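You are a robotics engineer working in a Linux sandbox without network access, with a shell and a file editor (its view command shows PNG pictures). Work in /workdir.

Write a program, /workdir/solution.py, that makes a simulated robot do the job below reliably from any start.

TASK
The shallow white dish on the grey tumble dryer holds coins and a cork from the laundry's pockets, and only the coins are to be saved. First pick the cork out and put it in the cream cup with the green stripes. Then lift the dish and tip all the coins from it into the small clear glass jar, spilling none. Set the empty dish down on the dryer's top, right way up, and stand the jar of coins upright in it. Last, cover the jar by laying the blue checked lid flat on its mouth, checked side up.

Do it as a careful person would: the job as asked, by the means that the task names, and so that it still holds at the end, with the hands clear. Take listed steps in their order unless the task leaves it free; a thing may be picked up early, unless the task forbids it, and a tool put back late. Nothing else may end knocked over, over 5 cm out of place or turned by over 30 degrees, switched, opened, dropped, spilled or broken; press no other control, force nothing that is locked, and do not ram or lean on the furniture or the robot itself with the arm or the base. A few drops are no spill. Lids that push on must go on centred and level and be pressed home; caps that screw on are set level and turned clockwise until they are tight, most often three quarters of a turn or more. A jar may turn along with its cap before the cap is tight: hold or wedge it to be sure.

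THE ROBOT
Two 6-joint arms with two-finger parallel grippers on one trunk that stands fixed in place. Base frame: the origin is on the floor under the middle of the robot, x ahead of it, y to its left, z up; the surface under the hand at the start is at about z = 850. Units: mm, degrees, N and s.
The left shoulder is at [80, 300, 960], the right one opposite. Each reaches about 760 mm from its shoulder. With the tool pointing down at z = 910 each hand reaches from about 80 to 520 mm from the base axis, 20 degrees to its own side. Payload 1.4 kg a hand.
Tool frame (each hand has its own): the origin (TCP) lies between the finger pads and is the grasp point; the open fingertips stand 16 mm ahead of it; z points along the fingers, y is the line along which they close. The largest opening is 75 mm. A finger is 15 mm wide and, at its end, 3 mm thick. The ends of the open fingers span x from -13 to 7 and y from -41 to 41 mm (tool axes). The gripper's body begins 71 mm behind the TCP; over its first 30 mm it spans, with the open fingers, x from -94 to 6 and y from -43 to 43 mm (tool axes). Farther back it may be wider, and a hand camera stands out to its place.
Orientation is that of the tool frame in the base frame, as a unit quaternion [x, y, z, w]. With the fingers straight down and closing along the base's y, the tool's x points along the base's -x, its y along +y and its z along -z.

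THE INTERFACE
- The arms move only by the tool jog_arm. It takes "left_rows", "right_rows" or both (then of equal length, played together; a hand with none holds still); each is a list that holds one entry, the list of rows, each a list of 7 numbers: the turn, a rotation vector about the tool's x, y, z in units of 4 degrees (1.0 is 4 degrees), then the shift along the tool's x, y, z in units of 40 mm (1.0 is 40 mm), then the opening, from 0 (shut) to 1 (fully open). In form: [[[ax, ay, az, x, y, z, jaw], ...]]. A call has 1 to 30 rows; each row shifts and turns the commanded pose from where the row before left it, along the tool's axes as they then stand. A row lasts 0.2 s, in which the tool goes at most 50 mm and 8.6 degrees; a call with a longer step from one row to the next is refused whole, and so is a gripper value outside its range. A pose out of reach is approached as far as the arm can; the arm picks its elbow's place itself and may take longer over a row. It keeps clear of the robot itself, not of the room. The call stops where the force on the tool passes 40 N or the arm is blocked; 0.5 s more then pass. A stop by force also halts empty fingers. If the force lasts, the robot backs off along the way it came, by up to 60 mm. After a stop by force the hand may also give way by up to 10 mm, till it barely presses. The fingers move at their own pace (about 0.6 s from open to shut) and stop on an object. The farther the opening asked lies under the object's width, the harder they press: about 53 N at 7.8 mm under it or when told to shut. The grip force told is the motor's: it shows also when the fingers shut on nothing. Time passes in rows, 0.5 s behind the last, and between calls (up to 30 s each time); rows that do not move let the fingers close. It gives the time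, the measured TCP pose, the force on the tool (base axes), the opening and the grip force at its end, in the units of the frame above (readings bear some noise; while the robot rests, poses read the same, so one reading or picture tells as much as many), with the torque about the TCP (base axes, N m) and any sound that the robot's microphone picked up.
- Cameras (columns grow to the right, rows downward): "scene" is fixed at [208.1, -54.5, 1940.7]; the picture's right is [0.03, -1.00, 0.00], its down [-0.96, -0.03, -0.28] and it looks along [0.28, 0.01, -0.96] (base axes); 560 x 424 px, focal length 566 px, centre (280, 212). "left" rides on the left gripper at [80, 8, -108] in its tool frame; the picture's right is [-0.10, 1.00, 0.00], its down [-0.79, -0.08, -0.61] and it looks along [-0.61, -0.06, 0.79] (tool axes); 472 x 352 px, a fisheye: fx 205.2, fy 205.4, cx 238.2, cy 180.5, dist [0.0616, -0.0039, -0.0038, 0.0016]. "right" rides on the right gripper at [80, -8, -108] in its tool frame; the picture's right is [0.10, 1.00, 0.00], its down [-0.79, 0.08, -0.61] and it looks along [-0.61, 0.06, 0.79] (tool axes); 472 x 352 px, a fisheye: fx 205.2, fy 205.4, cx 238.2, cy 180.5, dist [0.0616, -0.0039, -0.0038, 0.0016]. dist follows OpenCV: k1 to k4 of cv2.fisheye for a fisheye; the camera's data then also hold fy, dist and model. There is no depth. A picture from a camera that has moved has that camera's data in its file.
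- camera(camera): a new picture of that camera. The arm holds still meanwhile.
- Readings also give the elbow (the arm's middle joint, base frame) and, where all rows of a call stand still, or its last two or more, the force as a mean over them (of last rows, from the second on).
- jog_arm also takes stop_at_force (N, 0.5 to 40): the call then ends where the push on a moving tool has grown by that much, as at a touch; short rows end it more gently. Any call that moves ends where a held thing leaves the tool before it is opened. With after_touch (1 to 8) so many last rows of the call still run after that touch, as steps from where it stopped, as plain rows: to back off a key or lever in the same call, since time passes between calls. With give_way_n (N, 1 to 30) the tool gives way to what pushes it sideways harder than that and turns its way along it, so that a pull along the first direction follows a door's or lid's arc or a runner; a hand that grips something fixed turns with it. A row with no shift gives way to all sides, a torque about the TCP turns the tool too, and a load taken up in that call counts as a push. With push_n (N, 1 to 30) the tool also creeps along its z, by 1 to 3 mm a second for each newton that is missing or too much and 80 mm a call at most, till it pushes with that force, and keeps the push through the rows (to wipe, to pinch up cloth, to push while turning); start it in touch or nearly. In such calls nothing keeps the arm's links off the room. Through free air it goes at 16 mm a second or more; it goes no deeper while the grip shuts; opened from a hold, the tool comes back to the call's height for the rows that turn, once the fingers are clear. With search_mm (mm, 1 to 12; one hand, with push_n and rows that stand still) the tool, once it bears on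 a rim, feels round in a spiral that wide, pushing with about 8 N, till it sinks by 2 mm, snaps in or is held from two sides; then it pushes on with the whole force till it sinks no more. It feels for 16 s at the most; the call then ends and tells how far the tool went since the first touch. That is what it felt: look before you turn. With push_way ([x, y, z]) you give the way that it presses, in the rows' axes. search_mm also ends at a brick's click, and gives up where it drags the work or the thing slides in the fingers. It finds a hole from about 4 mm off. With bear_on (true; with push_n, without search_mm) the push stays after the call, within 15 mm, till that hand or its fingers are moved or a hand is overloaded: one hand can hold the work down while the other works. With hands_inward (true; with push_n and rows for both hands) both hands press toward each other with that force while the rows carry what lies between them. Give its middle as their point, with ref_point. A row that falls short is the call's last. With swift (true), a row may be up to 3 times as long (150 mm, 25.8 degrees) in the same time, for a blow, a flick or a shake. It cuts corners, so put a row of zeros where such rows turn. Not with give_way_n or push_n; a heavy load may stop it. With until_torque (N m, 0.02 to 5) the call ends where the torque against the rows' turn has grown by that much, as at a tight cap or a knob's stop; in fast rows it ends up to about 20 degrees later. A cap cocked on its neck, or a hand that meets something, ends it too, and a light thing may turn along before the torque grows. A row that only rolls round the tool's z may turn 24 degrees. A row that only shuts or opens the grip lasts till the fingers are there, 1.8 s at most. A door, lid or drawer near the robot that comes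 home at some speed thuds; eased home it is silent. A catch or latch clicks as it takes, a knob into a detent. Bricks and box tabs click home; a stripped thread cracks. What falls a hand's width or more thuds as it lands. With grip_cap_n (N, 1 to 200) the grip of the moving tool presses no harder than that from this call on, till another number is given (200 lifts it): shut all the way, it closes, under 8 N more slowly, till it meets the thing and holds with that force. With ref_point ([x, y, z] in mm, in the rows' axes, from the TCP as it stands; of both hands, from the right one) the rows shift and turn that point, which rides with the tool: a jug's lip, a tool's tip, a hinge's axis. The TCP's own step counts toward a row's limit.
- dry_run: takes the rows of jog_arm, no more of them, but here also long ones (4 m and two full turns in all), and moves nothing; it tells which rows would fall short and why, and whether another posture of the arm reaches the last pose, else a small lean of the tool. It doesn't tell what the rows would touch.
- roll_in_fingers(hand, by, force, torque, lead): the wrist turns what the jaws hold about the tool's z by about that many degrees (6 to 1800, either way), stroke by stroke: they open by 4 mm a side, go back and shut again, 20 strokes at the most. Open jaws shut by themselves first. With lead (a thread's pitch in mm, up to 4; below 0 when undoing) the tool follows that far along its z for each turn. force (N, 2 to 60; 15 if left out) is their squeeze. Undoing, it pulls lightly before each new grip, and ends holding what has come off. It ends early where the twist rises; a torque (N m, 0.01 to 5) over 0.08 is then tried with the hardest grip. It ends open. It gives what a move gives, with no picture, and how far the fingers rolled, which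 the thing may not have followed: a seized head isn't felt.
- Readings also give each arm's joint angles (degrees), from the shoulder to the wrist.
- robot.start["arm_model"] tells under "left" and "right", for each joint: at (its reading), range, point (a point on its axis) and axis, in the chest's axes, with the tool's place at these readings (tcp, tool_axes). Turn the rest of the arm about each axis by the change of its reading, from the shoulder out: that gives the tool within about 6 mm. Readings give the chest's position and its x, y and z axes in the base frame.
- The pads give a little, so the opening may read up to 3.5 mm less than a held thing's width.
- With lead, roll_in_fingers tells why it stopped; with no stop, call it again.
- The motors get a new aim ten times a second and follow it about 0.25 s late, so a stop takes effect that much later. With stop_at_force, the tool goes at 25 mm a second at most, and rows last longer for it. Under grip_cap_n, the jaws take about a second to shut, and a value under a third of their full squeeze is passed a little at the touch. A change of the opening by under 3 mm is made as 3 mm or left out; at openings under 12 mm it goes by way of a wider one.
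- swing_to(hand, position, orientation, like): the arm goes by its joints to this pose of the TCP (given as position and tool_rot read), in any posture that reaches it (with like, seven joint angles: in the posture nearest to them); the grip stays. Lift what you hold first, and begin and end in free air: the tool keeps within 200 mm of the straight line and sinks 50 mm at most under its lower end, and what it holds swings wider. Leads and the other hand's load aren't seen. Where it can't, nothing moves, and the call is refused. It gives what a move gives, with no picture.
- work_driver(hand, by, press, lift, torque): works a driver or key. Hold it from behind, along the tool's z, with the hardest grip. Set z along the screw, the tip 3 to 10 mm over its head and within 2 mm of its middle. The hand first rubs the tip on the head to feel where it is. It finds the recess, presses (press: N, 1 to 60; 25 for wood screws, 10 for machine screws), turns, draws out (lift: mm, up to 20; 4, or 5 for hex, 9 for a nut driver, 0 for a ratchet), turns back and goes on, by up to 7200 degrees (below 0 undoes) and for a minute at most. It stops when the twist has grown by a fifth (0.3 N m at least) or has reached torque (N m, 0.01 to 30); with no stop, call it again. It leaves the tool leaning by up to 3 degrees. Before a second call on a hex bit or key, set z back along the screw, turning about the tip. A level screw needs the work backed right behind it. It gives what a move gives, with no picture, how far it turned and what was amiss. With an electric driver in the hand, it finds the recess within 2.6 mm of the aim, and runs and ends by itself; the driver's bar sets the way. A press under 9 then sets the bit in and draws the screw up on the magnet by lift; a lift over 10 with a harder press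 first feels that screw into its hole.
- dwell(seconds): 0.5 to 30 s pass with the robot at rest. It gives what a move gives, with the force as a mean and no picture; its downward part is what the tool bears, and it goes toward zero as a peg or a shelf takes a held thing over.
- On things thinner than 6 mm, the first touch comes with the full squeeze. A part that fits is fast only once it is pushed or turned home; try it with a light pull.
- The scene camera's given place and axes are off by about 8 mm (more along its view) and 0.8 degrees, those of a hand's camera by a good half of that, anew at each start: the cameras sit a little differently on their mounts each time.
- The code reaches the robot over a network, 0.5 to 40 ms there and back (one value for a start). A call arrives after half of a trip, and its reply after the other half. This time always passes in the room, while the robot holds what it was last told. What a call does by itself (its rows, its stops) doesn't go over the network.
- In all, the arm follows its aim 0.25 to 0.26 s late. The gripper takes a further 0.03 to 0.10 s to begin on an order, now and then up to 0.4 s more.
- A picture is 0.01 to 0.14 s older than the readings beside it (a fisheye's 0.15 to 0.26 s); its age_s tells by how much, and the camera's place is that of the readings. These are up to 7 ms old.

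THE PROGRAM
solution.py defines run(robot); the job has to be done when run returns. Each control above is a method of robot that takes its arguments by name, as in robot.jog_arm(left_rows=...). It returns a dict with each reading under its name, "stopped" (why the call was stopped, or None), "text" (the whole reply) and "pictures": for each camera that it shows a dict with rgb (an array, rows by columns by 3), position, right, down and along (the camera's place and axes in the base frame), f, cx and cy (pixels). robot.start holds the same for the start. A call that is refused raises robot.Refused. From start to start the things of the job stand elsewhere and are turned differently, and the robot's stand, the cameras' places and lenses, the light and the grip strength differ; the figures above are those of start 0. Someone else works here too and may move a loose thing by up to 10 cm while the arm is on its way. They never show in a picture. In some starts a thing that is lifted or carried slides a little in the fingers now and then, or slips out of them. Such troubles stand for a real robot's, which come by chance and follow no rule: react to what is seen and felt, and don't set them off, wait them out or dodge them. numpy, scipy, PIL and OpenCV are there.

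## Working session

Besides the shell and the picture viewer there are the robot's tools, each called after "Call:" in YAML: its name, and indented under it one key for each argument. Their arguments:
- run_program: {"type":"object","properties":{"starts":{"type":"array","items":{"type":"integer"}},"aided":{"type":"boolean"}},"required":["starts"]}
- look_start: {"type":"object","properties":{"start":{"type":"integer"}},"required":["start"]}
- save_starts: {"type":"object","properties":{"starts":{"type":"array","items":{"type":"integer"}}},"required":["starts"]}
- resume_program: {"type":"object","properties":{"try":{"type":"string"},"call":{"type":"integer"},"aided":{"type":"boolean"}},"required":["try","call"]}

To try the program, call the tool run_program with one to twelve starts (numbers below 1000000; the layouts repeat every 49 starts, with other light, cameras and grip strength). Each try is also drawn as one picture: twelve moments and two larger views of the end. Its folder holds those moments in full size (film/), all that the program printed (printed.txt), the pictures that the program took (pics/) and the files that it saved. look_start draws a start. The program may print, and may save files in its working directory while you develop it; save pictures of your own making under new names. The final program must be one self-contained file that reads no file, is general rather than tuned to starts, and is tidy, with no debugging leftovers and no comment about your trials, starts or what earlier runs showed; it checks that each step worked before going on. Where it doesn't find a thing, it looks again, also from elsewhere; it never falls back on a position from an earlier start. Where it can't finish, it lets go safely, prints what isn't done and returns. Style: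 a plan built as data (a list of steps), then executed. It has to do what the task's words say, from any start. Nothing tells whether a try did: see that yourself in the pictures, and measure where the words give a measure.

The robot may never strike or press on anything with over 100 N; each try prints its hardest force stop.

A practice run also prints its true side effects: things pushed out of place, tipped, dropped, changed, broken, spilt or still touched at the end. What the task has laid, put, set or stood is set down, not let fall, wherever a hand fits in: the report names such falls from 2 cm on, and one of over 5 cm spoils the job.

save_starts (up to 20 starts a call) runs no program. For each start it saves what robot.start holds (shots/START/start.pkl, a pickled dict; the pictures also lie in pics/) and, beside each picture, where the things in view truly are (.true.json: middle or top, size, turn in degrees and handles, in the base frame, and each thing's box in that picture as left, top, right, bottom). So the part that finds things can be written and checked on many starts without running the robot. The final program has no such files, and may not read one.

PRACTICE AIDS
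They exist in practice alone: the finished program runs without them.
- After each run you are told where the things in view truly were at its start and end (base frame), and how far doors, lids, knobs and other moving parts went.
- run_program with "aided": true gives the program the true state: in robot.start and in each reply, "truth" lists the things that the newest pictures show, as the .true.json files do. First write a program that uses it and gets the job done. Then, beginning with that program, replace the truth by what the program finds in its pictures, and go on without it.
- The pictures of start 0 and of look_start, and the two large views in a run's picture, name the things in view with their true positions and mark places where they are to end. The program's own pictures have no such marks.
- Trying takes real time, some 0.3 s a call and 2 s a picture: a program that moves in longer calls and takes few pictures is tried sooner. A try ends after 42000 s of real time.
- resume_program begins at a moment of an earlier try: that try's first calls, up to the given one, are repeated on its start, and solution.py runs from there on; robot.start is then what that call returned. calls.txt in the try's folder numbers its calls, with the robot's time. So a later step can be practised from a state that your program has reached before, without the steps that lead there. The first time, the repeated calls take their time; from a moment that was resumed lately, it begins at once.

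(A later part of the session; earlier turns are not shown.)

```bash
cd /workdir && cat dev/p4_world.py dev/p5_search.py
```

```text
# ---------------------------------------------------------------- where everything is

def spread(degrees, mm):
    """Covariance of a pose: three turns, then three shifts."""
    return np.diag(np.r_[np.radians(np.broadcast_to(degrees, 3)), np.broadcast_to(mm, 3)] ** 2)


def standing(mm):
    return spread(0.05, (mm, mm, 0.1))


def resting(frame, mm):
    """Covariance of a thing that can only slide and swivel on a level surface."""
    axes = np.kron(np.eye(2), frame[:3, :3])
    return axes.T @ spread((0.05, 0.05, 10), (mm, mm, 0.3)) @ axes


def sliding(held):
    """Covariance of a held thing that may have slid or swung between the pads."""
    about_pads = np.kron(np.eye(2), held[:3, :3].T)
    about_pads[3:, :3] = held[:3, :3].T @ np.cross(np.eye(3), held[:3, 3]).T
    return about_pads @ spread((1, 3, 1), (2, 0.3, 2)) @ about_pads.T


HAND_SPREAD = spread(3.0, 4.5)
CONTRAST = {**dict.fromkeys(TINTS, 0.08), 'glass': 0.035, 'green': 0.05}

# Edge points of one shape (in its frame) and where one view shows them.
Sighting = namedtuple('Sighting', 'view name points pixels normals weights')


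class World:
    """Poses of the cameras, hands and things with their joint uncertainty, corrected by pictures.

    A pose is relative to its parent: a hand for that hand's camera or load, else the base.
    """

    FRAMES = ['scene', *HANDS, 'left eye', 'right eye', *PROFILE]

    def __init__(self):
        self.local, self.parent = {}, {}
        self.opening = dict.fromkeys(HANDS, OPEN)
        self.doubt = np.eye(6 * len(self.FRAMES))

    def __getitem__(self, name):
        return self[self.parent[name]] @ self.local[name] if self.parent[name] else self.local[name]

    def __contains__(self, name):
        return name in self.local

    def copy(self):
        twin = World()
        twin.adopt(self)
        return twin

    def adopt(self, other):
        self.local, self.parent = dict(other.local), dict(other.parent)
        self.opening, self.doubt = dict(other.opening), other.doubt.copy()

    def block(self, name):
        return slice(6 * self.FRAMES.index(name), 6 * self.FRAMES.index(name) + 6)

    def at(self, name):
        return self[name][:3, 3]

    def put(self, name, frame, doubt, parent=None):
        self.local[name], self.parent[name] = frame, parent
        self.fade(name, 0.0, doubt)

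    def forget(self, name):
        self.local.pop(name, None)

    def fade(self, name, kept, doubt):
        """Keep only a share of what is known about a pose and make up the rest from a prior."""
        block = self.block(name)
        self.doubt[block] *= kept
        self.doubt[:, block] *= kept
        self.doubt[block, block] += (1 - kept ** 2) * doubt

    def loosen(self, name, doubt):
        self.doubt[self.block(name), self.block(name)] += doubt

    def pixels(self, view, name, points):
        return view.project(apply(inverse(self[view.frame]) @ self[name], points))

    def slopes(self, view, name, points):
        """How the pixels of a shape's points move with every pose: (points, 2, unknowns)."""
        placed, camera = apply(self[name], points), inverse(self[view.frame])
        seen = apply(camera, placed)
        per_mm = np.stack([view.project(seen + 0.01 * axis) - view.project(seen)
                           for axis in camera[:3, :3].T], 2) * 100
        result = np.zeros((len(points), 2, len(self.doubt)))
        for frame, sign in ((name, 1), (view.frame, -1)):
            for link in filter(None, (frame, self.parent[frame])):
                shift = per_mm @ self[link][:3, :3]
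                spin = np.cross(apply(inverse(self[link]), placed)[:, None], shift)
                result[:, :, self.block(link)] += sign * np.concatenate([spin, shift], 2)
        return result

    def expected(self, view, name, unhidden=True):
        """A shape's unhidden edge points with their pixels and inward normals, and their share."""
        eye = self.at(view.frame)
        own_eye = apply(inverse(self[name]), eye)
        if name in HANDS:
            edges = finger_edges(self.opening[name])
        else:
            edges = thing_edges(name, own_eye, bool(self.parent[name]))
        shown = np.ones(len(edges.points), bool)
        if unhidden and name in PROFILE:
            shown = sample(view.clear, self.pixels(view, name, edges.points)) > 0.99
            shown &= traceable(name, own_eye, bool(self.parent[name]))
            for other in ('dish', 'cup', 'lid', 'cork'):
                if other != name and other in self:
                    into = inverse(self[other])
                    shown &= ~hides(other, apply(into @ self[name], edges.points), apply(into, eye))
        edges = pick(edges, shown)
        pixels = self.pixels(view, name, edges.points)
        normals = unit(self.pixels(view, name, edges.points + 0.1 * edges.along) - pixels)[:, ::-1] * (1, -1)
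        inward = self.pixels(view, name, edges.points + 0.1 * edges.inward) - pixels
        normals *= np.sign(np.sum(normals * inward, axis=1))[:, None]
        return edges, pixels, normals, shown.mean()

    @staticmethod
    def strength(view, edges, pixels, normals):
        """Edge response at trial pixels (points, trials, 2), in units of a clear edge."""
        result = np.zeros(pixels.shape[:2])
        for tint in set(edges.tint):
            rows = edges.tint == tint
            result[rows] = view.response(tint, pixels[rows], normals[rows, None]) / CONTRAST[tint]
        return result

    def trace(self, view, name, edges, pixels, normals, reach):
        """Find each edge point in the picture along its normal."""
        steps = np.arange(-reach - 1, reach + 1.01, 0.25)
        strength = self.strength(view, edges, pixels[:, None] + steps[:, None] * normals[:, None], normals)
        strength = ndimage.gaussian_filter1d(strength, 1.5, axis=1, mode='nearest')
        before, peak, after = strength[:, :-2], strength[:, 1:-1], strength[:, 2:]
        merit = np.where((peak > before) & (peak >= after), peak, 0) * np.exp(-0.5 * (steps[1:-1] / reach) ** 2)
        best = np.arange(len(pixels)), merit.argmax(1)
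        curve = np.minimum(before + after - 2 * peak, -1e-9)[best]
        offset = steps[1:-1][best[1]] + 0.25 * np.clip((before - after)[best] / (2 * curve), -1, 1)
        weights = np.where(merit[best] > 0, np.clip(1.5 * peak[best] - 0.5, 0, 1), 0)
        return Sighting(view, name, edges.points, pixels + offset[:, None] * normals, normals, weights)

    def spot(self, view, name):
        """Search for a shape wherever its uncertainty allows it to be."""
        edges, pixels, normals, share = self.expected(view, name)
        if share < 0.25:
            return None
        slope = self.slopes(view, name, edges.points).mean(0)
        doubt = slope @ self.doubt @ slope.T + 1.5 * np.eye(2)
        reach = int(min(4 * np.sqrt(doubt.diagonal().max()), 90))
        step = 2 if reach > 16 else 1
        shifts = np.mgrid[-reach:reach + 1:step, -reach:reach + 1:step].reshape(2, -1).T
        unlikely = np.sum(shifts @ np.linalg.inv(doubt) * shifts, axis=1)
        shifts, unlikely = shifts[unlikely < 16], unlikely[unlikely < 16]
        best, found = -np.inf, None
        for scale in (0.94, 1.0, 1.06) if view.bend is not None and reach > 12 else (1.0,):
            trial = (pixels.mean(0) + (pixels - pixels.mean(0)) * scale)[:, None] + shifts
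            score = np.tanh(self.strength(view, edges, trial, normals) / 1.5).mean(0) - 0.008 * unlikely
            if score.max() > best:
                best, found = score.max(), trial[:, score.argmax()]
        return self.trace(view, name, edges, found, normals, 3.0) if best > 0.2 else None

    def misses(self, sighting):
        """How far, in pixels, the found edges lie from the expected ones."""
        expected = self.pixels(sighting.view, sighting.name, sighting.points)
        return np.sum((sighting.pixels - expected) * sighting.normals, axis=1)

    def support(self, sighting):
        """The share of a shape's unhidden edge that the picture bears out."""
        if len(sighting.points) < 10:
            return 0.0
        return float(np.mean(sighting.weights * (np.abs(self.misses(sighting)) < 1.0)))

    def borne_out(self, sightings, name, view=None):
        """The best support for a thing among some sightings, or among those of one view."""
        return max((self.support(s) for s in sightings if s.name == name and view in (None, s.view)), default=0.0)

    def solve(self, prior, sightings, tolerance):
        """Set all poses to what best fits the prior and the sightings; returns the strain on the prior."""
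        firmness = np.linalg.inv(prior.doubt)
        change = np.zeros(len(firmness))
        for name, frame in prior.local.items():
            step = inverse(frame) @ self.local[name]
            change[self.block(name)] = np.r_[np.radians(turn_vector(step[:3, :3])), step[:3, 3]]
        for softness in tolerance:
            normal, pull = firmness.copy(), -firmness @ change
            for seen in sightings:
                rows = np.einsum('pij,pi->pj', self.slopes(seen.view, seen.name, seen.points), seen.normals)
                miss = self.misses(seen)
                weights = seen.weights / (1 + (miss / softness) ** 2) ** 2 * (0.4 if seen.name == 'jar' else 1.0)
                normal += rows.T @ (rows * weights[:, None])
                pull += rows.T @ (weights * miss)
            change += np.linalg.solve(normal, pull)
            for name, frame in prior.local.items():
                step = change[self.block(name)]
                self.local[name] = frame @ pose(turn(np.degrees(step[:3])), step[3:])
        doubt = np.linalg.inv(normal)
        self.doubt = (doubt + doubt.T) / 2
        return change @ firmness @ change

    def fitted(self, wanted, search=True):
        """Fit (view, name) pairs one after another; returns the new world and the accepted sightings."""
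        world, sightings, strain = self.copy(), [], 0.0
        for view, name in wanted:
            first = world.spot(view, name) if search else world.trace(view, name, *world.expected(view, name)[:3], 3.0)
            if first is None:
                continue
            trial, seen = world.copy(), sightings + [first]
            trial.solve(self, seen, (200, 10, 3))
            for reach in (3.0, 2.0, 1.5):
                seen = [trial.trace(s.view, s.name, *trial.expected(s.view, s.name)[:3], reach) for s in seen]
                new_strain = trial.solve(self, seen, (reach, reach * 0.7))
            if trial.support(seen[-1]) > 0.45 and new_strain < strain + 22:
                world, sightings, strain = trial, seen, new_strain
        return world, sightings

    def with_slide(self, view, name, unslid):
        """A copy with a held thing swung about the pads, if the picture bears that out better; else None."""
        best, outcome = max(0.62, unslid + 0.2), None
        for swing in itertools.product((0, -9, -18, 9) if name == 'dish' else (0,), (0, -12, 12, -26, 26), (0,)):
            trial, held = self.copy(), pose(turn(swing)) @ self.local[name]
            trial.put(name, held, 4 * sliding(held) + spread(3, 1), self.parent[name])
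            fit, seen = trial.fitted([(view, name)])
            if fit.borne_out(seen, name) > best:
                trial.local[name] = fit.local[name]
                best, outcome = fit.borne_out(seen, name) + 0.03, trial
        return outcome

    def matched(self, views):
        """Fit all things in view, in the order that bears most of them out."""
        wanted = [(view, name) for name in PROFILE if name in self for view in views
                  if self.expected(view, name)[3] > 0.25]
        best, outcome = 0.0, (self, [])
        for first in range(min(3, len(wanted))):
            fit, seen = self.fitted(wanted[first:] + wanted[:first])
            merit = sum(map(fit.support, seen)) - 0.05 * first
            if merit > best:
                best, outcome = merit, (fit, seen)
            if len(seen) == len(wanted):
                break
        return outcome


# ---------------------------------------------------------------- finding things anew

def corky(rgb):
    """Whether colours are the brown of cork rather than the yellow of brass."""
    red, green, blue = np.moveaxis(rgb, -1, 0)
    return (red > 0.35) & (blue < 0.62 * red) & (blue > 0.27 * red) & (
        np.abs((green - blue) / (red - blue + 1e-6) - 0.53) < 0.11)


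def looks_right(world, view, name):
    """The share of a thing's expected patch that has its colour; for the jar, of the plain ground round it."""
    def colours(points):
        pixels = world.pixels(view, name, points)
        return sample(view.rgb, pixels)[sample(view.clear, pixels) > 0.5]

    rings = {'jar': ((38, 34), (46, 34)), 'cork': ((6, 10), (6, 19), (6, 28))}.get(
        name, [(share * RADIUS[name], HEIGHT[name]) for share in (0.3, 0.55, 0.8)])
    rgb = colours(np.vstack([circle(radius, z, 20) for radius, z in rings]))
    around = colours(circle(36, 0) @ world[name][:3, :3] + HEIGHT[name] / 2 * UP)
    if not len(rgb) or (name == 'cork' and np.sum(around[:, 2] < 0.6 * around[:, 0] + 0.1) > 0.3 * len(around)):
        return 0.0
    red, _, blue = rgb.T
    pale = rgb.min(1) / (rgb.max(1) + 1e-6)
    return float(np.mean({'dish': (pale > 0.72) & (red > 0.9),
                          'cup': (pale > 0.55) & (red > 1.06 * blue),
                          'lid': blue > 1.08 * red,
                          'cork': corky(rgb),
                          'jar': (pale > 0.8) & (red > 0.5)}[name]))


def seats(name, handled):
    """The ways in which a thing may rest, the usual one first, as poses over the base's origin."""
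    heights = {'cork': (FLOOR, 0), 'jar': (0, FLOOR), 'lid': (0, FLOOR + RESTS['lid', 'jar'])}.get(name, (0,))
    heights = heights if handled else heights[:1]
    yield from (pose(at=(TOP + height) * UP) for height in heights)
    if name == 'cork':
        for height, yaw in itertools.product(heights[::-1], range(0, 180, 20)):
            yield pose(aim(yaw, 0), (TOP + height + RADIUS[name]) * UP)


def candidates(world, view, name, seat, region):
    """Likely poses, best first, for a thing seated like this anywhere in a region of the top."""
    trial, found = world.copy(), []
    offsets = np.c_[np.mgrid[-39:40:3, -39:40:3].reshape(2, -1).T, np.zeros(27 * 27)]
    for x, y in itertools.product(*(np.arange(low + 39, high + 39, 78) for low, high in zip(*region))):
        trial.put(name, pose(seat[:3, :3], (x, y, seat[2, 3])), standing(1))
        if not sample(view.clear, trial.pixels(view, name, circle(40, 10, 6))).any():
            continue
        edges, _, normals, _ = trial.expected(view, name, unhidden=False)
        edges, normals = pick(edges, slice(None, None, 2)), normals[::2]
        placed = apply(trial[name], edges.points)[:, None] + offsets
        pixels = view.project(apply(inverse(trial[view.frame]), placed))
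        score = np.mean(np.tanh(trial.strength(view, edges, pixels, normals) / 1.5) * sample(view.clear, pixels), 0)
        score *= np.all(offsets[:, :2] + (x, y) <= region[1], axis=1)
        peaks = (score == ndimage.maximum_filter(score.reshape(27, 27), 9).ravel()) & (score > 0.25)
        found += [(score[peak], shifted(trial[name], offsets[peak])) for peak in np.flatnonzero(peaks)]
    return [frame for _, frame in sorted(found, key=lambda item: -item[0])]


def can_rest(world, name, frame):
    """Whether what is known to be beneath this pose would bear the thing at that height."""
    middle, ground = apply(frame, HEIGHT[name] / 2 * UP), TOP
    for other in PROFILE:
        if other == name or other not in world or world.parent[other]:
            continue
        distance, rise = np.linalg.norm((world.at(other) - middle)[:2]), world.at(other)[2] - frame[2, 3]
        if (name, other) in RESTS and distance < RADIUS[other]:
            ground = world.at(other)[2] + RESTS[name, other]
        elif abs(rise) < 15 and abs(rise - RESTS.get((other, name), np.inf)) > 4:
            if distance < 0.7 * (RADIUS[other] + RADIUS[name]):
                return False
    return abs(frame[2, 3] - RADIUS[name] * (lean(frame) > 45) - ground) < 5


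def search(world, view, name, frames):
    """Try a thing at these poses and keep the one the picture bears out best; tells whether one did."""
    best, winner, tried = 0.0, None, 0
    for frame in frames:
        trial = world.copy()
        trial.put(name, frame, resting(frame, 3 if view.bend is None else 10))
        trial.fade('scene', 0.0, spread(0.1, 3))
        if tried >= 6 or not can_rest(world, name, frame) or looks_right(trial, view, name) < 0.4:
            continue
        tried += 1
        trial, seen = trial.fitted([(view, name)], search=False)
        if seen:
            support, share = trial.support(seen[0]), trial.expected(view, name)[3]
            merit = support * (looks_right(trial, view, name) * share) ** 0.3
            if support > 0.6 and share > 0.45 and merit > best:
                best, winner = merit, trial
    if winner:
        world.put(name, winner[name], resting(winner[name], 40))
        world.adopt(world.fitted([(view, name)], search=False)[0])
    return best


def glints(view, pixels, shown):
    """Which points of a millimetre grid on a plain ground show fine detail, and which brass or copper."""
    colour = cv2.GaussianBlur(np.log(sample(view.rgb, pixels) + 0.05), (0, 0), 0.6)
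    detail = ndimage.morphological_gradient(colour, (4, 4, 1)).max(2)
    return (shown & (detail > max(0.1, 3.5 * np.percentile(detail[shown], 35))),
            shown & (colour[..., 0] - colour[..., 2] > 0.35))


def count_near(mask, radius):
    """How many points of a mask lie in the disc round each point."""
    disc = np.hypot(*np.mgrid[-radius:radius + 1, -radius:radius + 1]) <= radius
    return cv2.filter2D(np.float32(mask), -1, np.float32(disc))


def find_coins(world, view):
    """The middles of the coins in the dish's frame; None if too little of its floor shows."""
    grid = np.dstack([*np.mgrid[-38:39, -38:39], np.full((77, 77), FLOOR + 2)])
    radius = np.linalg.norm(grid[..., :2], axis=2)
    sight = apply(inverse(world['dish']), world.at(view.frame)) - grid
    at_rim = grid + sight * (HEIGHT['dish'] - FLOOR - 2) / np.maximum(sight[..., 2:], 1)
    pixels = world.pixels(view, 'dish', grid)
    shown = (sample(view.clear, pixels) > 0.99) & (np.linalg.norm(at_rim[..., :2], axis=2) < RADIUS['dish'] - 4)
    shown = ndimage.binary_erosion(shown, iterations=3, border_value=1) & (radius < 37)
    if shown.sum() < 0.5 * (radius < 37).sum():
        return None
    metal, coins = np.logical_or(*glints(view, pixels, shown)), []
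    area = np.maximum(count_near(shown, RADIUS['coin']), 0.7 * COIN_AREA)
    while True:
        cover = count_near(metal, RADIUS['coin']) / area * (radius < 26)
        if cover.max() < 0.45:
            return coins
        patches = ndimage.label(cover > cover.max() - 0.02)[0]
        coins.append(grid[patches == patches.flat[cover.argmax()]].mean(0))
        metal &= np.linalg.norm(grid - coins[-1], axis=2) > RADIUS['coin'] + 2
        metal &= np.linalg.norm(grid - grid.reshape(-1, 3)[cover.argmax()], axis=2) > RADIUS['coin']


def stray_coin(world, view, top):
    """Where a coin lies on the bare top, or None."""
    for name in PROFILE:
        if name in world:
            rings = [circle(radius + (27 if name == 'cup' else 3), z) for radius, z in PROFILE[name]]
            view.blank(apply(inverse(world[view.frame]) @ world[name], np.vstack(rings)))
    x, y = np.mgrid[top[0, 0] + 12:top[1, 0] - 12, top[0, 1] + 12:top[1, 1] - 12]
    grid = np.dstack([x, y, np.full(x.shape, TOP)])
    pixels = view.project(apply(inverse(world[view.frame]), grid))
    shown = sample(view.clear, pixels) > 0.99
    if not shown.any():
        return None
    detail, warm = glints(view, pixels, shown)
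    around = count_near(detail, 24) - count_near(detail, 18)
    merit = (count_near(detail | warm, RADIUS['coin']) + count_near(warm, RADIUS['coin']) - around) / COIN_AREA
    global _MERIT; _MERIT = merit.max(), grid.reshape(-1, 3)[merit.argmax()]
    return grid.reshape(-1, 3)[merit.argmax()] if merit.max() > 0.7 else None


def warm_share(world, view, name):
    """The share of the cup's mouth that shows cork, or of the jar's floor that shows brass or copper."""
    radius, height, yellowest = (42, HEIGHT['cup'], 0.78) if name == 'cup' else (22, 6, 1.0)
    pixels = world.pixels(view, name, np.vstack([circle(each, height, 2 * each) for each in range(2, radius, 3)]))
    red, green, blue = sample(view.rgb, pixels).T
    warm = (red > 0.3) & (blue < 0.6 * red) & (green < yellowest * red)
    return float(np.mean(warm & (sample(view.clear, pixels) > 0.5)))


def find_top(world, view):
    """Corners of the plain grey surface that the known things stand on."""
    cell, origin = 4.0, np.array([200.0, -800.0])
    grid = np.moveaxis(np.mgrid[:200, :400], 0, -1) * cell + origin
    pixels = view.project(apply(inverse(world[view.frame]), np.dstack([grid, np.full(grid.shape[:2], TOP)])))
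    rgb = cv2.GaussianBlur(sample(view.rgb, pixels), (0, 0), 0.8)
    light = np.log(rgb.mean(2) + 0.05)
    plain = (ndimage.morphological_gradient(light, 3) < 0.08) & (rgb.min(2) > 0.75 * rgb.max(2))
    plain = ndimage.binary_opening(plain & (sample(view.clear, pixels) > 0.5), iterations=2)
    labels = ndimage.label(plain)[0]
    near = np.any([np.linalg.norm(grid - world.at(name)[:2], axis=2) < RADIUS[name] + 50
                   for name in PROFILE if name in world], axis=0)
    if not (near & plain).any():
        return np.array([grid[near].min(0), grid[near].max(0)])
    top = labels == np.bincount(labels[near & plain]).argmax()
    front, back = np.flatnonzero(top.sum(1) > 0.25 * top.sum(1).max())[[0, -1]]
    widths = top[front:front + int(0.6 * TOP_DEPTH / cell)].sum(0)
    right, left = np.flatnonzero(widths > 0.3 * widths.max())[[0, -1]]
    return np.array([(front, right), (min(back, front + TOP_DEPTH / cell), left)]) * cell + origin
```

```bash
cd /workdir && cat dev/p6_arm.py dev/p7_plan.py
```

```text
# ---------------------------------------------------------------- arms

# Degrees by which friction keeps each moving joint behind its aim.
FRICTION_LAG = np.array([0.15, 0.72, 0.36, 0.2, 0.25, 0.2])
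LEAST_BEND = 12.5           # a straighter elbow sways and misreads forces
SPARE = 3.0                 # degrees kept from a joint's end in planning
HELD_WIDTH = {'cork': (13, 42), 'dish': (4, 16), 'jar': (48.3, 58), 'lid': (52, 69), 'coin': (16, 27)}


class Setback(Exception):
    """Something did not go as meant; the step has to look again and start over."""


class Arm:
    """Kinematics of one arm: a swivel, three parallel hinges, a sideways wrist and a roll."""

    def __init__(self, model, chest):
        points = np.array(model['point']) + chest
        reading, axes = np.delete(model['at'], 2), np.array(model['tool_axes'])
        self.limits = np.delete(model['range'], 2, axis=0)
        self.base, self.shoulder_z = points[0] * (1, 1, 0), points[1, 2]
        self.shoulder_out = np.linalg.norm((points[1] - points[0])[:2])
        upper, fore = points[3] - points[1], points[4] - points[3]
        wrist = points[6] + axes[2] * ((points[5] - points[6]) @ axes[2])
        self.upper, self.fore, self.neck = map(np.linalg.norm, (upper, fore, wrist - points[4]))
        self.wrist = axes @ (wrist - model['tcp'] - chest)
        self.straight = reading[2] - np.degrees(np.arccos(unit(upper) @ unit(fore)))
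        self.stretch = (self.upper + self.fore) * math.cos(math.radians(LEAST_BEND / 2))

    def bearing(self, point):
        return heading(point - self.base)

    def solve(self, tool):
        """Joint angles for a tool pose (elbow up, stretched toward it if it is too far), and the reach left."""
        x, y, z = apply(tool, self.wrist) - self.base
        swivel = math.atan2(y, x)
        cos, sin = math.cos(swivel), math.sin(swivel)
        ahead, aside = tool[0, :3] * cos + tool[1, :3] * sin, tool[1, :3] * cos - tool[0, :3] * sin
        pitch = math.atan2(-tool[2, 2], ahead[2])
        out = math.hypot(x, y) - self.shoulder_out - self.neck * math.cos(pitch)
        up = z - self.shoulder_z + self.neck * math.sin(pitch)
        span = min(math.hypot(out, up), self.stretch)
        bend = math.acos(max(-1.0, (span ** 2 - self.upper ** 2 - self.fore ** 2) / (2 * self.upper * self.fore)))
        rise = math.atan2(up, out) + math.atan2(self.fore * math.sin(bend), self.upper + self.fore * math.cos(bend))
        angles = (swivel, -rise, bend, pitch + rise - bend, math.asin(aside[2]), math.atan2(aside[0], aside[1]))
        return np.degrees(angles) + (0, 90, self.straight, -self.straight, 90, 0), self.stretch - math.hypot(out, up)

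    def joints(self, tool):
        return self.solve(tool)[0]

    def skeleton(self, joints):
        """The places of the shoulder, elbow, nod joint and wrist, and the tool's axes."""
        swivel, sink, bend, nod, aside, roll = joints - (0, 90, self.straight, -self.straight, 90, 0)
        plane, places = turn([0, 0, swivel]), [np.array([self.shoulder_out, 0, self.shoulder_z])]
        for length, pitch in zip((self.upper, self.fore, self.neck), np.cumsum((sink, bend, nod))):
            places.append(places[-1] + length * turn([0, pitch, 0])[:, 0])
        axes = plane @ turn([0, 90 + sink + bend + nod, 0]) @ turn([-aside, 0, 0]) @ turn([0, 0, roll])
        return apply(pose(plane, self.base), places), axes

    def tool(self, joints):
        places, axes = self.skeleton(joints)
        return pose(axes, places[-1] - axes @ self.wrist)

    def nearest(self, tool):
        """This pose, or one as near to it as the joints allow."""
        return self.tool(np.clip(self.joints(tool), *self.limits.T))

    def blocks(self, tool):
        """Convex blocks that enclose the links and the camera's stalk."""
        cube = np.array(list(itertools.product((-1, 1), repeat=3)))
        places = [*self.skeleton(self.joints(tool))[0], apply(tool, (-44, 0, -120))]
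        links = [(a, b, 36) for a, b in zip(places, places[1:])]
        links.append((*apply(tool, [(0, 0, -116), (88, 0, -116)]), 14))
        return [np.vstack([a + size * cube, b + size * cube]) for a, b, size in links]

    def ease(self, tool):
        """The least leeway, counted like degrees, to a joint's end, to full stretch and to the other arm."""
        joints, reach_left = self.solve(tool)
        apart = math.hypot(tool[0, 3] - self.base[0], tool[1, 3] + self.base[1])
        return min((joints - self.limits[:, 0]).min(), (self.limits[:, 1] - joints).min(),
                   SPARE + reach_left / (4 if reach_left > 0 else 1), (apart - 215) / 5)


class Hand:
    """One gripper. Its methods take true poses and allow for how the readings and the motors are off."""

    def __init__(self, name, robot, world):
        self.name, self.robot, self.world = name, robot, world
        self.arm = Arm(robot.start['arm_model'][name], robot.start['chest position'])
        self.read = self.told = self.last_seen = self.reading(robot.start)
        self.jaw, self.load, self.ways = OPEN, None, np.zeros(6)
        world.put(name, self.read, HAND_SPREAD)

    def reading(self, reply):
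        return pose(Rotation.from_quat(reply[self.name + '_tool_rot']).as_matrix(), reply[self.name + '_position'])

    @property
    def tool(self):
        return self.world[self.name]

    @property
    def width(self):
        return self.world.opening[self.name]

    def grips(self, name):
        return HELD_WIDTH[name][0] < self.width < HELD_WIDTH[name][1]

    def as_read(self, tool):
        """What the readings will be when the hand is truly at this pose."""
        return pose(tool[:3, :3] @ self.tool[:3, :3].T @ self.read[:3, :3],
                    tool[:3, 3] + self.read[:3, 3] - self.tool[:3, 3])

    def as_true(self, read):
        return pose(read[:3, :3] @ self.read[:3, :3].T @ self.tool[:3, :3],
                    read[:3, 3] + self.tool[:3, 3] - self.read[:3, 3])

    def ease(self, tool):
        return self.arm.ease(self.as_read(tool))

    def sweep(self, first, last, pace):
        """Poses from one to another as the joints go evenly."""
        ends = [self.arm.joints(self.as_read(end)) for end in (first, last)]
        for count in itertools.count(len(between(first, last, pace, pace / 5))):
            path = [self.as_true(self.arm.tool(joints)) for joints in np.linspace(*ends, count + 1)]
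            if all(np.all(np.array(gap(a, b)) < (1.3 * pace, pace / 4)) for a, b in zip(path, path[1:])):
                return path[1:]

    def play(self, aims, **options):
        """Send the motors through these aims, one row each."""
        for first in range(0, len(aims), 30):
            rows, before, behind = [], self.told, gap(self.read, self.told)[0]
            for target in aims[first:first + 30]:
                step = inverse(self.told) @ target
                rows.append([*map(float, turn_vector(step[:3, :3]) / 4), *map(float, step[:3, 3] / 40),
                             float(self.jaw / OPEN)])
                self.told = pose(Rotation.from_matrix(target[:3, :3]).as_matrix(), target[:3, 3])
            try:
                reply = self.robot.jog_arm(**{self.name + '_rows': [rows]}, **options)
            except self.robot.Refused as refusal:
                self.told = before
                raise Setback(str(refusal)) from refusal
            read = self.reading(reply)
            true = self.as_true(read)
            self.world.local[self.name] = pose(Rotation.from_matrix(true[:3, :3]).as_matrix(), true[:3, 3])
            self.read, self.world.opening[self.name] = read, reply[self.name + '_grip_width']
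            cut_short = reply['stopped'] or 'out of reach' in reply['text']
            if cut_short:
                self.told = read
            if self.load and not self.jaw and not self.grips(self.load):
                raise Setback(f'the {self.load} slipped out of the fingers')
            if cut_short or gap(read, self.told)[0] > max(50, behind + 5):
                raise Setback(reply['stopped'] or f'the {self.name} arm fell short')

    def leading(self, joints):
        """The aim that brings the joints here against friction, given the ways they last went."""
        return self.arm.tool(joints + FRICTION_LAG * self.ways)

    def follow(self, path, sag=1.0):
        """Go through true poses; sag is how much of the arm's present sag is expected at the end."""
        joints, aims = self.arm.joints(self.read), [self.told]
        shift = self.told[:3, 3] - self.leading(joints)[:3, 3]
        spin = turn_vector(self.told[:3, :3] @ self.leading(joints)[:3, :3].T)
        for tool, share in zip(path, np.linspace(1, sag, len(path) + 1)[1:]):
            before, joints = joints, self.arm.joints(self.as_read(tool))
            self.ways = np.clip(self.ways + (joints - before) / 0.25, -1, 1)
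            elbow_pace = 2 + gap(self.arm.tool(before), self.arm.tool(joints))[0] / 5
            for step in np.linspace(before, joints, 2 + int(abs(joints[2] - before[2]) / elbow_pace))[1:]:
                lead = self.leading(step)
                lead = self.arm.nearest(pose(turn(spin * share) @ lead[:3, :3], lead[:3, 3] + shift * share))
                aims += between(aims[-1], lead, 48, 8.4)
        self.play(aims[1:])
        self.rest()

    def rest(self):
        """Hold still until the arm has stopped swaying."""
        for _ in range(4):
            before = self.read
            self.play([self.told])
            if gap(before, self.read)[0] < 1.5:
                return

    def move(self, goal, pace=8.0, sag=1.0):
        self.follow(between(self.tool, goal, pace, pace / 3), sag)

    def error(self, goal):
        """How far the hand is from a pose, in mm; height, which the joints hold worst, counts less."""
        miss = goal[:3, 3] - self.tool[:3, 3]
        return max(np.linalg.norm(miss[:2]), abs(miss[2]) / 1.7, gap(self.tool, goal)[1])

    def settle(self, goal, within=1.5, rounds=3):
        """Move to a near pose and work off what the soft joints leave over."""
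        for gain in (1.0, 0.8, 0.6, 0.6)[:rounds]:
            if self.error(goal) > within:
                spin = turn_vector(goal[:3, :3] @ self.tool[:3, :3].T)
                shift = goal[:3, 3] - self.tool[:3, 3]
                self.move(pose(turn(gain * spin) @ self.tool[:3, :3], self.tool[:3, 3] + gain * shift), 6)

    def open(self, width):
        self.jaw = min(width, OPEN)
        self.play([self.told] * 4)

    def shut(self, force):
        self.jaw = 0.0
        self.play([self.told] * 7, grip_cap_n=force)


# ---------------------------------------------------------------- choosing poses

WALL_SLOPE = 43.0           # of the dish
FULL_TILT = 122.0           # a coin may catch at the foot of the dish's wall until well past the vertical
TILTS = (52, 59, 66, 74, 82, 88, 93, 98, 104, 110, 116, FULL_TILT, 126, 130, 133, 136, 139, 143, 147)
SEAT = 24.0                 # how far from the dish's axis a coin lies when it has slid to the wall
PITCHES = (75, 68, 61, 55, 50, 45, 41, 38, 35, 32, 29, 26, 23)
OPENING = {'cork': 48.0, 'dish': 25.0, 'jar': OPEN, 'lid': OPEN, 'coin': 48.0}
GRIP_FORCE = {'cork': 25, 'dish': 200, 'jar': 30, 'lid': 20, 'coin': 15}

# A hand and the pose its tool takes, counted from the foot of the thing.
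Grip = namedtuple('Grip', 'hand tool')
# The lip's bearing in the dish's frame, the heading in which the coins run out, how far that heading
# swings round the jar until the dish is vertical, and the side of the hand (1 is left) that the lip is on.
Pour = namedtuple('Pour', 'lip heading swing side')
# A thing to be stood elsewhere on the way, the grip for it and the place.
Halt = namedtuple('Halt', 'name grip spot')


@lru_cache(maxsize=None)
def hand_points(opening):
    """Points all over the gripper, the wrist and the camera, in the tool frame."""
    pairs = [pair for block in gripper_blocks(opening) if len(block) == 8
             for pair in ((block[i], block[i | bit]) for i in range(8) for bit in (1, 2, 4) if not i & bit)]
    pairs.append((np.array([0, 0, -116]), np.array([88, 0, -116])))
    lines = [np.linspace(a, b, 2 + int(np.linalg.norm(b - a) / 10)) for a, b in pairs]
    wrist = [circle(36, z, 12) + (-44, 0, 0) for z in (-120, -150, -180, -205)]
    camera = [(88 + x, y, -116 + z) for x, z in ((13, 0), (-13, 0), (0, 13), (0, -13)) for y in (-18, 0, 18)]
    return np.unique(np.vstack([*lines, *wrist, camera]).round(1), axis=0)


@lru_cache(maxsize=None)
def thing_points(name):
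    heights = np.linspace(0, HEIGHT[name], 5)
    return np.vstack([circle(np.interp(z, *PROFILE[name].T[::-1]), z, 20) for z in heights])


def clearance(points, things, handle=True):
    """Least distance from points to some things; the cup's handle may point any way."""
    least = np.inf
    for name, frame in things.items():
        local = apply(inverse(frame), points)
        z = local[:, 2]
        beside = np.hypot(local[:, 0], local[:, 1]) - np.interp(z, *PROFILE[name].T[::-1])
        above = z - HEIGHT[name] - (2.5 if name == 'cup' else 1.0)
        if name == 'dish' or (name == 'cup' and not handle):
            distance = np.hypot(0.85 * (beside + 2), np.maximum(above + 2, 0)) - 2
            distance = np.where(beside < 0, np.minimum(distance, z - FLOOR + 3), distance)
        else:
            beside = beside - (25 if name == 'cup' else 0)
            distance = np.where((beside > 0) & (above > 0), np.hypot(beside, above), np.maximum(beside, above))
        least = min(least, distance.min())
    return least


def without(things, *names):
    return {name: frame for name, frame in things.items() if name not in names}


def headroom(tool, opening):
    """Height over the top of all of the hand but its fingertips."""
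    points = hand_points(opening)
    return apply(tool, points[points[:, 2] < -20])[:, 2].min() - TOP


def lifted(hand, tool, by):
    """A pose so much higher: straight above, or where the arm cannot, swung up from the shoulder."""
    straight, read = shifted(tool, by * UP), hand.as_read(tool)
    if hand.ease(straight) >= min(SPARE + 1.5, hand.ease(tool)):
        return straight
    joints = hand.arm.joints(read)
    swing = np.degrees(by / (np.linalg.norm((tool[:3, 3] - hand.arm.base)[:2]) - hand.arm.shoulder_out))
    return hand.as_true(hand.arm.tool(joints - (0, swing, 0, 0, 0, 0)) @ inverse(hand.arm.tool(joints)) @ read)


def unease(ease):
    return np.interp(ease, (SPARE, SPARE + 1.5, 9), (35, 15, 0))


def awkwardness(hand, tool, opening, things):
    """A cost that grows as a pose comes near the arm's limits, the top or other things."""
    ease = hand.ease(tool)
    if ease < SPARE:
        return np.inf
    room = min(clearance(apply(tool, hand_points(opening)), things), 2 * headroom(tool, opening))
    return np.inf if room < 3 else unease(ease) + max(0, 16 - room) * 1.5


def lip_point(bearing):
    """The inner edge of the dish's rim, in the dish's frame."""
    return 52.7 * level(bearing) + 24 * UP


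def grips(name, frame, bearing):
    """Tool poses, counted from its foot, for taking a thing that lies at this bearing, each with a cost."""
    if name == 'dish':
        for swerve, roll in itertools.product((0, -20, 20, -40, 40), (90, -90)):
            axes = aim(bearing + swerve, WALL_SLOPE, roll)
            yield abs(swerve) / 10, pose(axes, lip_point(bearing + swerve + 180) - axes @ (-2, 0, -2))
    elif lean(frame) > 45:
        for pitch, yaw, aside in itertools.product((90, 82, *PITCHES[::2]), range(0, 360, 15), (0, -8, 8)):
            skew, axes = abs((yaw + 90) % 180 - 90), aim(heading(frame[:3, 2]) + yaw, pitch)
            if skew <= 30 or (skew >= 75 and not aside):
                cost = abs(pitch - 65) / 10 + min(skew / 2.5, 100 - skew) + abs(aside)
                yield cost, pose(axes, frame[:3, 2] * HEIGHT[name] / 2 - axes @ (2, aside, 10))
    else:
        for pitch, swerve in itertools.product(PITCHES, (0, -20, 20, -40, 40, -65, 65)):
            axes, cost = aim(bearing + swerve, pitch), abs(pitch - 66) / 5 + abs(swerve) / 8
            if name == 'cork':
                yield cost, pose(axes, 29 * UP - axes @ (-1, 0, 7))
            elif name == 'jar':
                yield cost, pose(axes, 44 * UP - axes @ (-3, 0, 1))
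            elif name == 'coin':
                yield cost, pose(axes, -2 * level(bearing + swerve) - axes @ (7, 0, 16))
            else:
                for short, dearer in ((0, 0), (4, 6), (8, 12), (12, 30), (16, 55)):
                    corner = 1.5 * UP - (short + max(0, pitch - 45) / 8) * level(bearing + swerve)
                    yield cost + dearer, pose(axes, corner - axes @ (7, 0, 16))


def squared(held):
    """A lying cork's pose in the hand, once the pads have turned it square to them and centred it."""
    middle = HEIGHT['cork'] / 2 * UP
    axis = unit(held[:3, 2] * ((0, 1, 0) if abs(held[1, 2]) > 0.8 else (1, 0, 1)))
    axes = turn(np.degrees(np.cross(held[:3, 2], axis))) @ held[:3, :3]
    return pose(axes, apply(held, middle) * (1, 0, 1) - axes @ middle)


def workable_grips(hands, name, things):
    """The grips that are in reach and clear of the other things, cheapest first."""
    foot, others = things[name][:3, 3], without(things, name)
    found = [(cost + awkwardness(hand, shifted(tool, foot), OPENING[name], others), Grip(hand, tool))
             for hand in hands for cost, tool in grips(name, things[name], hand.arm.bearing(foot))]
    return sorted((item for item in found if item[0] < np.inf), key=lambda item: item[0])


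def cheapest(options):
    """The (cost, choice) with the least cost; the choice is None if nothing is possible."""
    cost, choice = min(options, key=lambda item: item[0], default=(np.inf, None))
    return cost, choice if cost < np.inf else None


def upright(held, yaw, foot):
    """The tool pose, heading this way, that has a held thing stand upright with its foot here."""
    ahead = held[2, :3] if abs(held[2, 2]) < 0.85 else held[2, :3] - held[0, :3]
    return pose(turn([0, 0, yaw - heading(ahead)]), foot) @ inverse(held)


def set_down_heading(hand, name, held, foot, things):
    """The cost and heading of the best way to stand a held thing with its foot here."""
    bearing = hand.arm.bearing(foot)
    return cheapest((abs(swerve) / 8 + awkwardness(hand, upright(held, bearing + swerve, foot), OPENING[name],
                                                   things), bearing + swerve)
                    for swerve in (0, -20, 20, -40, 40))


def transfer(hands, name, things, foot, onto=()):
    """The cost and grip of the best way to bring a thing upright to this foot."""
    best = np.inf, None
    for cost, grip in workable_grips(hands, name, things):
        if cost < best[0]:
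            held = inverse(grip.tool) @ pose(things[name][:3, :3])
            cost += set_down_heading(grip.hand, name, held, foot, without(things, name, *onto))[0]
            best = cheapest([best, (cost, grip)])
    return best


def into_cup(hand, held, things, bound=np.inf):
    """The cost and tool pose, counted from the cup's foot, that bring a held cork lowest into the cup."""
    cup, others = {'cup': things['cup']}, without(things, 'cup', 'cork')
    foot = things['cup'][:3, 3]
    bearing, cork = hand.arm.bearing(foot), apply(held, thing_points('cork'))
    best = bound, None
    for (swerve, roll), pitch, short in itertools.product(
            ((0, 0), (-30, 0), (30, 0), (0, -35), (0, 35), (0, -60), (0, 60), (0, -85), (0, 85)),
            (*PITCHES, 20, 17, 14, 10, 5), (0, 8, 14, 19, 23, 27)):
        axes = aim(bearing + swerve, pitch, roll)
        lowest = foot - short * level(bearing) - axes @ cork.mean(0) + (FLOOR + 20) * UP
        cost = abs(swerve) / 8 + abs(roll) / 6 + short ** 2 / 45 + lean(pose(axes) @ held) / 10
        if cost > best[0]:
            continue
        for rise in range(int(max(0, 7 - headroom(pose(axes, lowest), 36))), 70, 3):
            tool = pose(axes, lowest + rise * UP)
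            ease = hand.ease(tool)
            total = cost + np.interp(rise, (0, 15, 34, 70), (0, 5, 20, 110)) + unease(ease)
            if total > best[0] or ease < SPARE:
                break
            points = apply(tool, hand_points(36))
            room = min(clearance(points, cup, False), headroom(tool, 36), clearance(apply(tool, cork), cup, False) + 3)
            if room > 5 and clearance(points, others) > 7:
                best = cheapest([best, (total + 2.5 * max(0, 12 - room), shifted(tool, -foot))])
    return best


def pouring(pour, tilt, jar, offset=(0, 0, 0)):
    """The dish's pose at this tilt, with its lip just over the near half of the jar's mouth.

    The offset counts along the way in which the coins run out, to the left of it, and up. Beyond the
    full tilt the dish also spins about a coin that is still caught, which lets the wrist go further.
    """
    spin = pour.side * 1.2 * max(0, tilt - FULL_TILT)
    way = turn([0, 0, pour.heading + pour.side * pour.swing * min(tilt, 90) / 90 + 0.7 * spin])
    lip = (np.interp(tilt, (110, 150), (-9, -17)), -SEAT * math.sin(math.radians(spin)),
           HEIGHT['jar'] + np.interp(tilt, (0, 43, 65, 90), (34, 14, 10, 9)))
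    axes = way @ turn([0, tilt, 0]) @ turn([0, 0, spin - pour.lip])
    return pose(axes, jar + way @ np.add(lip, offset) - axes @ lip_point(pour.lip - spin))


def best_pour(hand, held, things, coins):
    """The cost and choice of the best way to tip a held dish over the jar, toward the coins if it can."""
    jar, others = things['jar'][:3, 3], without(things, 'jar', 'dish')
    ahead, into_tool = heading(held[2, :3]), inverse(held)
    side = np.sign(np.cross(held[2, :3], held[0, :3])[2])
    best = np.inf, None
    for aside, swing, swerve in itertools.product((52, 60, 45, 68, 37), (15, 0, 30, 45), (15, 30, 0, 45, -15, 60)):
        pour = Pour(ahead + side * aside, hand.arm.bearing(jar) + side * (swerve + aside), swing, side)
        slide = np.linalg.norm(coins - SEAT * level(pour.lip))
        cost, worst = abs(swerve) / 15 + swing / 12 + slide / 1.5, 0.0
        for tilt in (FULL_TILT, 0, 70, 95, 45, 20):
            dish = pouring(pour, tilt, jar)
            worst = max(worst, awkwardness(hand, dish @ into_tool, 6, others))
            if cost + worst >= best[0] or clearance(apply(dish, thing_points('dish')), others) < 6:
                break
        else:
            beyond = [awkwardness(hand, pouring(pour, tilt, jar) @ into_tool, 6, others) for tilt in TILTS[-6:]]
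            best = cheapest([best, (cost + worst + 3 * np.isinf(np.cumsum(beyond)).sum(), pour)])
    return best


def free_spots(top, things, radius):
    """Places on the top with room for a thing of this radius, each with a cost for being cramped."""
    inset = radius + 30
    for x, y in itertools.product(*(np.arange(low + inset, high - inset, 25.0) for low, high in zip(*top))):
        spot = np.array([x, y, TOP])
        room = clearance(spot[None] + 22 * UP, things) - radius
        inside = any(np.linalg.norm((frame[:3, 3] - spot)[:2]) < RADIUS[name] for name, frame in things.items())
        if room > 30 and not inside:
            yield max(0, 70 - room) / 4, spot


def plan_cork(hands, things):
    """The cost and grip of the best way to bring the cork straight into the cup."""
    best = np.inf, None
    for hand in hands:
        for cost, grip in workable_grips([hand], 'cork', things)[:8]:
            if cost < best[0]:
                held = inverse(grip.tool) @ pose(things['cork'][:3, :3])
                effort, tool = into_cup(hand, held, things, best[0] - cost)
                best = best if tool is None else (cost + effort, grip)
    return best


def plan_pour(hands, things, coins):
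    """The cost and grip of the best way to lift the dish and tip it over the jar."""
    return cheapest((cost + best_pour(grip.hand, inverse(grip.tool), things, coins)[0], grip)
                    for cost, grip in workable_grips(hands, 'dish', things))


def riders(things, name):
    """The things that rest in or on this one."""
    return [thing for thing, base in RESTS if base == name and thing in things
            and gap(things[thing], shifted(things[name], RESTS[thing, base] * UP))[0] < RADIUS[name]]


def plan_halt(hands, top, name, things, onward):
    """The cost and choice of first standing a thing where the hands can better go on with it."""
    moved = [name, *riders(things, name)]
    spots = sorted(free_spots(top, without(things, *moved), RADIUS[name]),
                   key=lambda item: item[0] + np.linalg.norm(item[1][:2] - (450, 0)) / 15)
    best = np.inf, None
    for tried, (cost, spot) in enumerate(spots[:60:3]):
        if best[1] and tried > 3:
            break
        effort, grip = transfer(hands, name, things, spot, moved)
        if cost + effort < best[0]:
            carried = {each: shifted(things[each], spot - things[name][:3, 3]) for each in moved}
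            rest = onward({**things, **carried, name: pose(at=spot)})[0]
            best = cheapest([best, (cost + effort + rest, Halt(name, grip, spot))])
    return best
```

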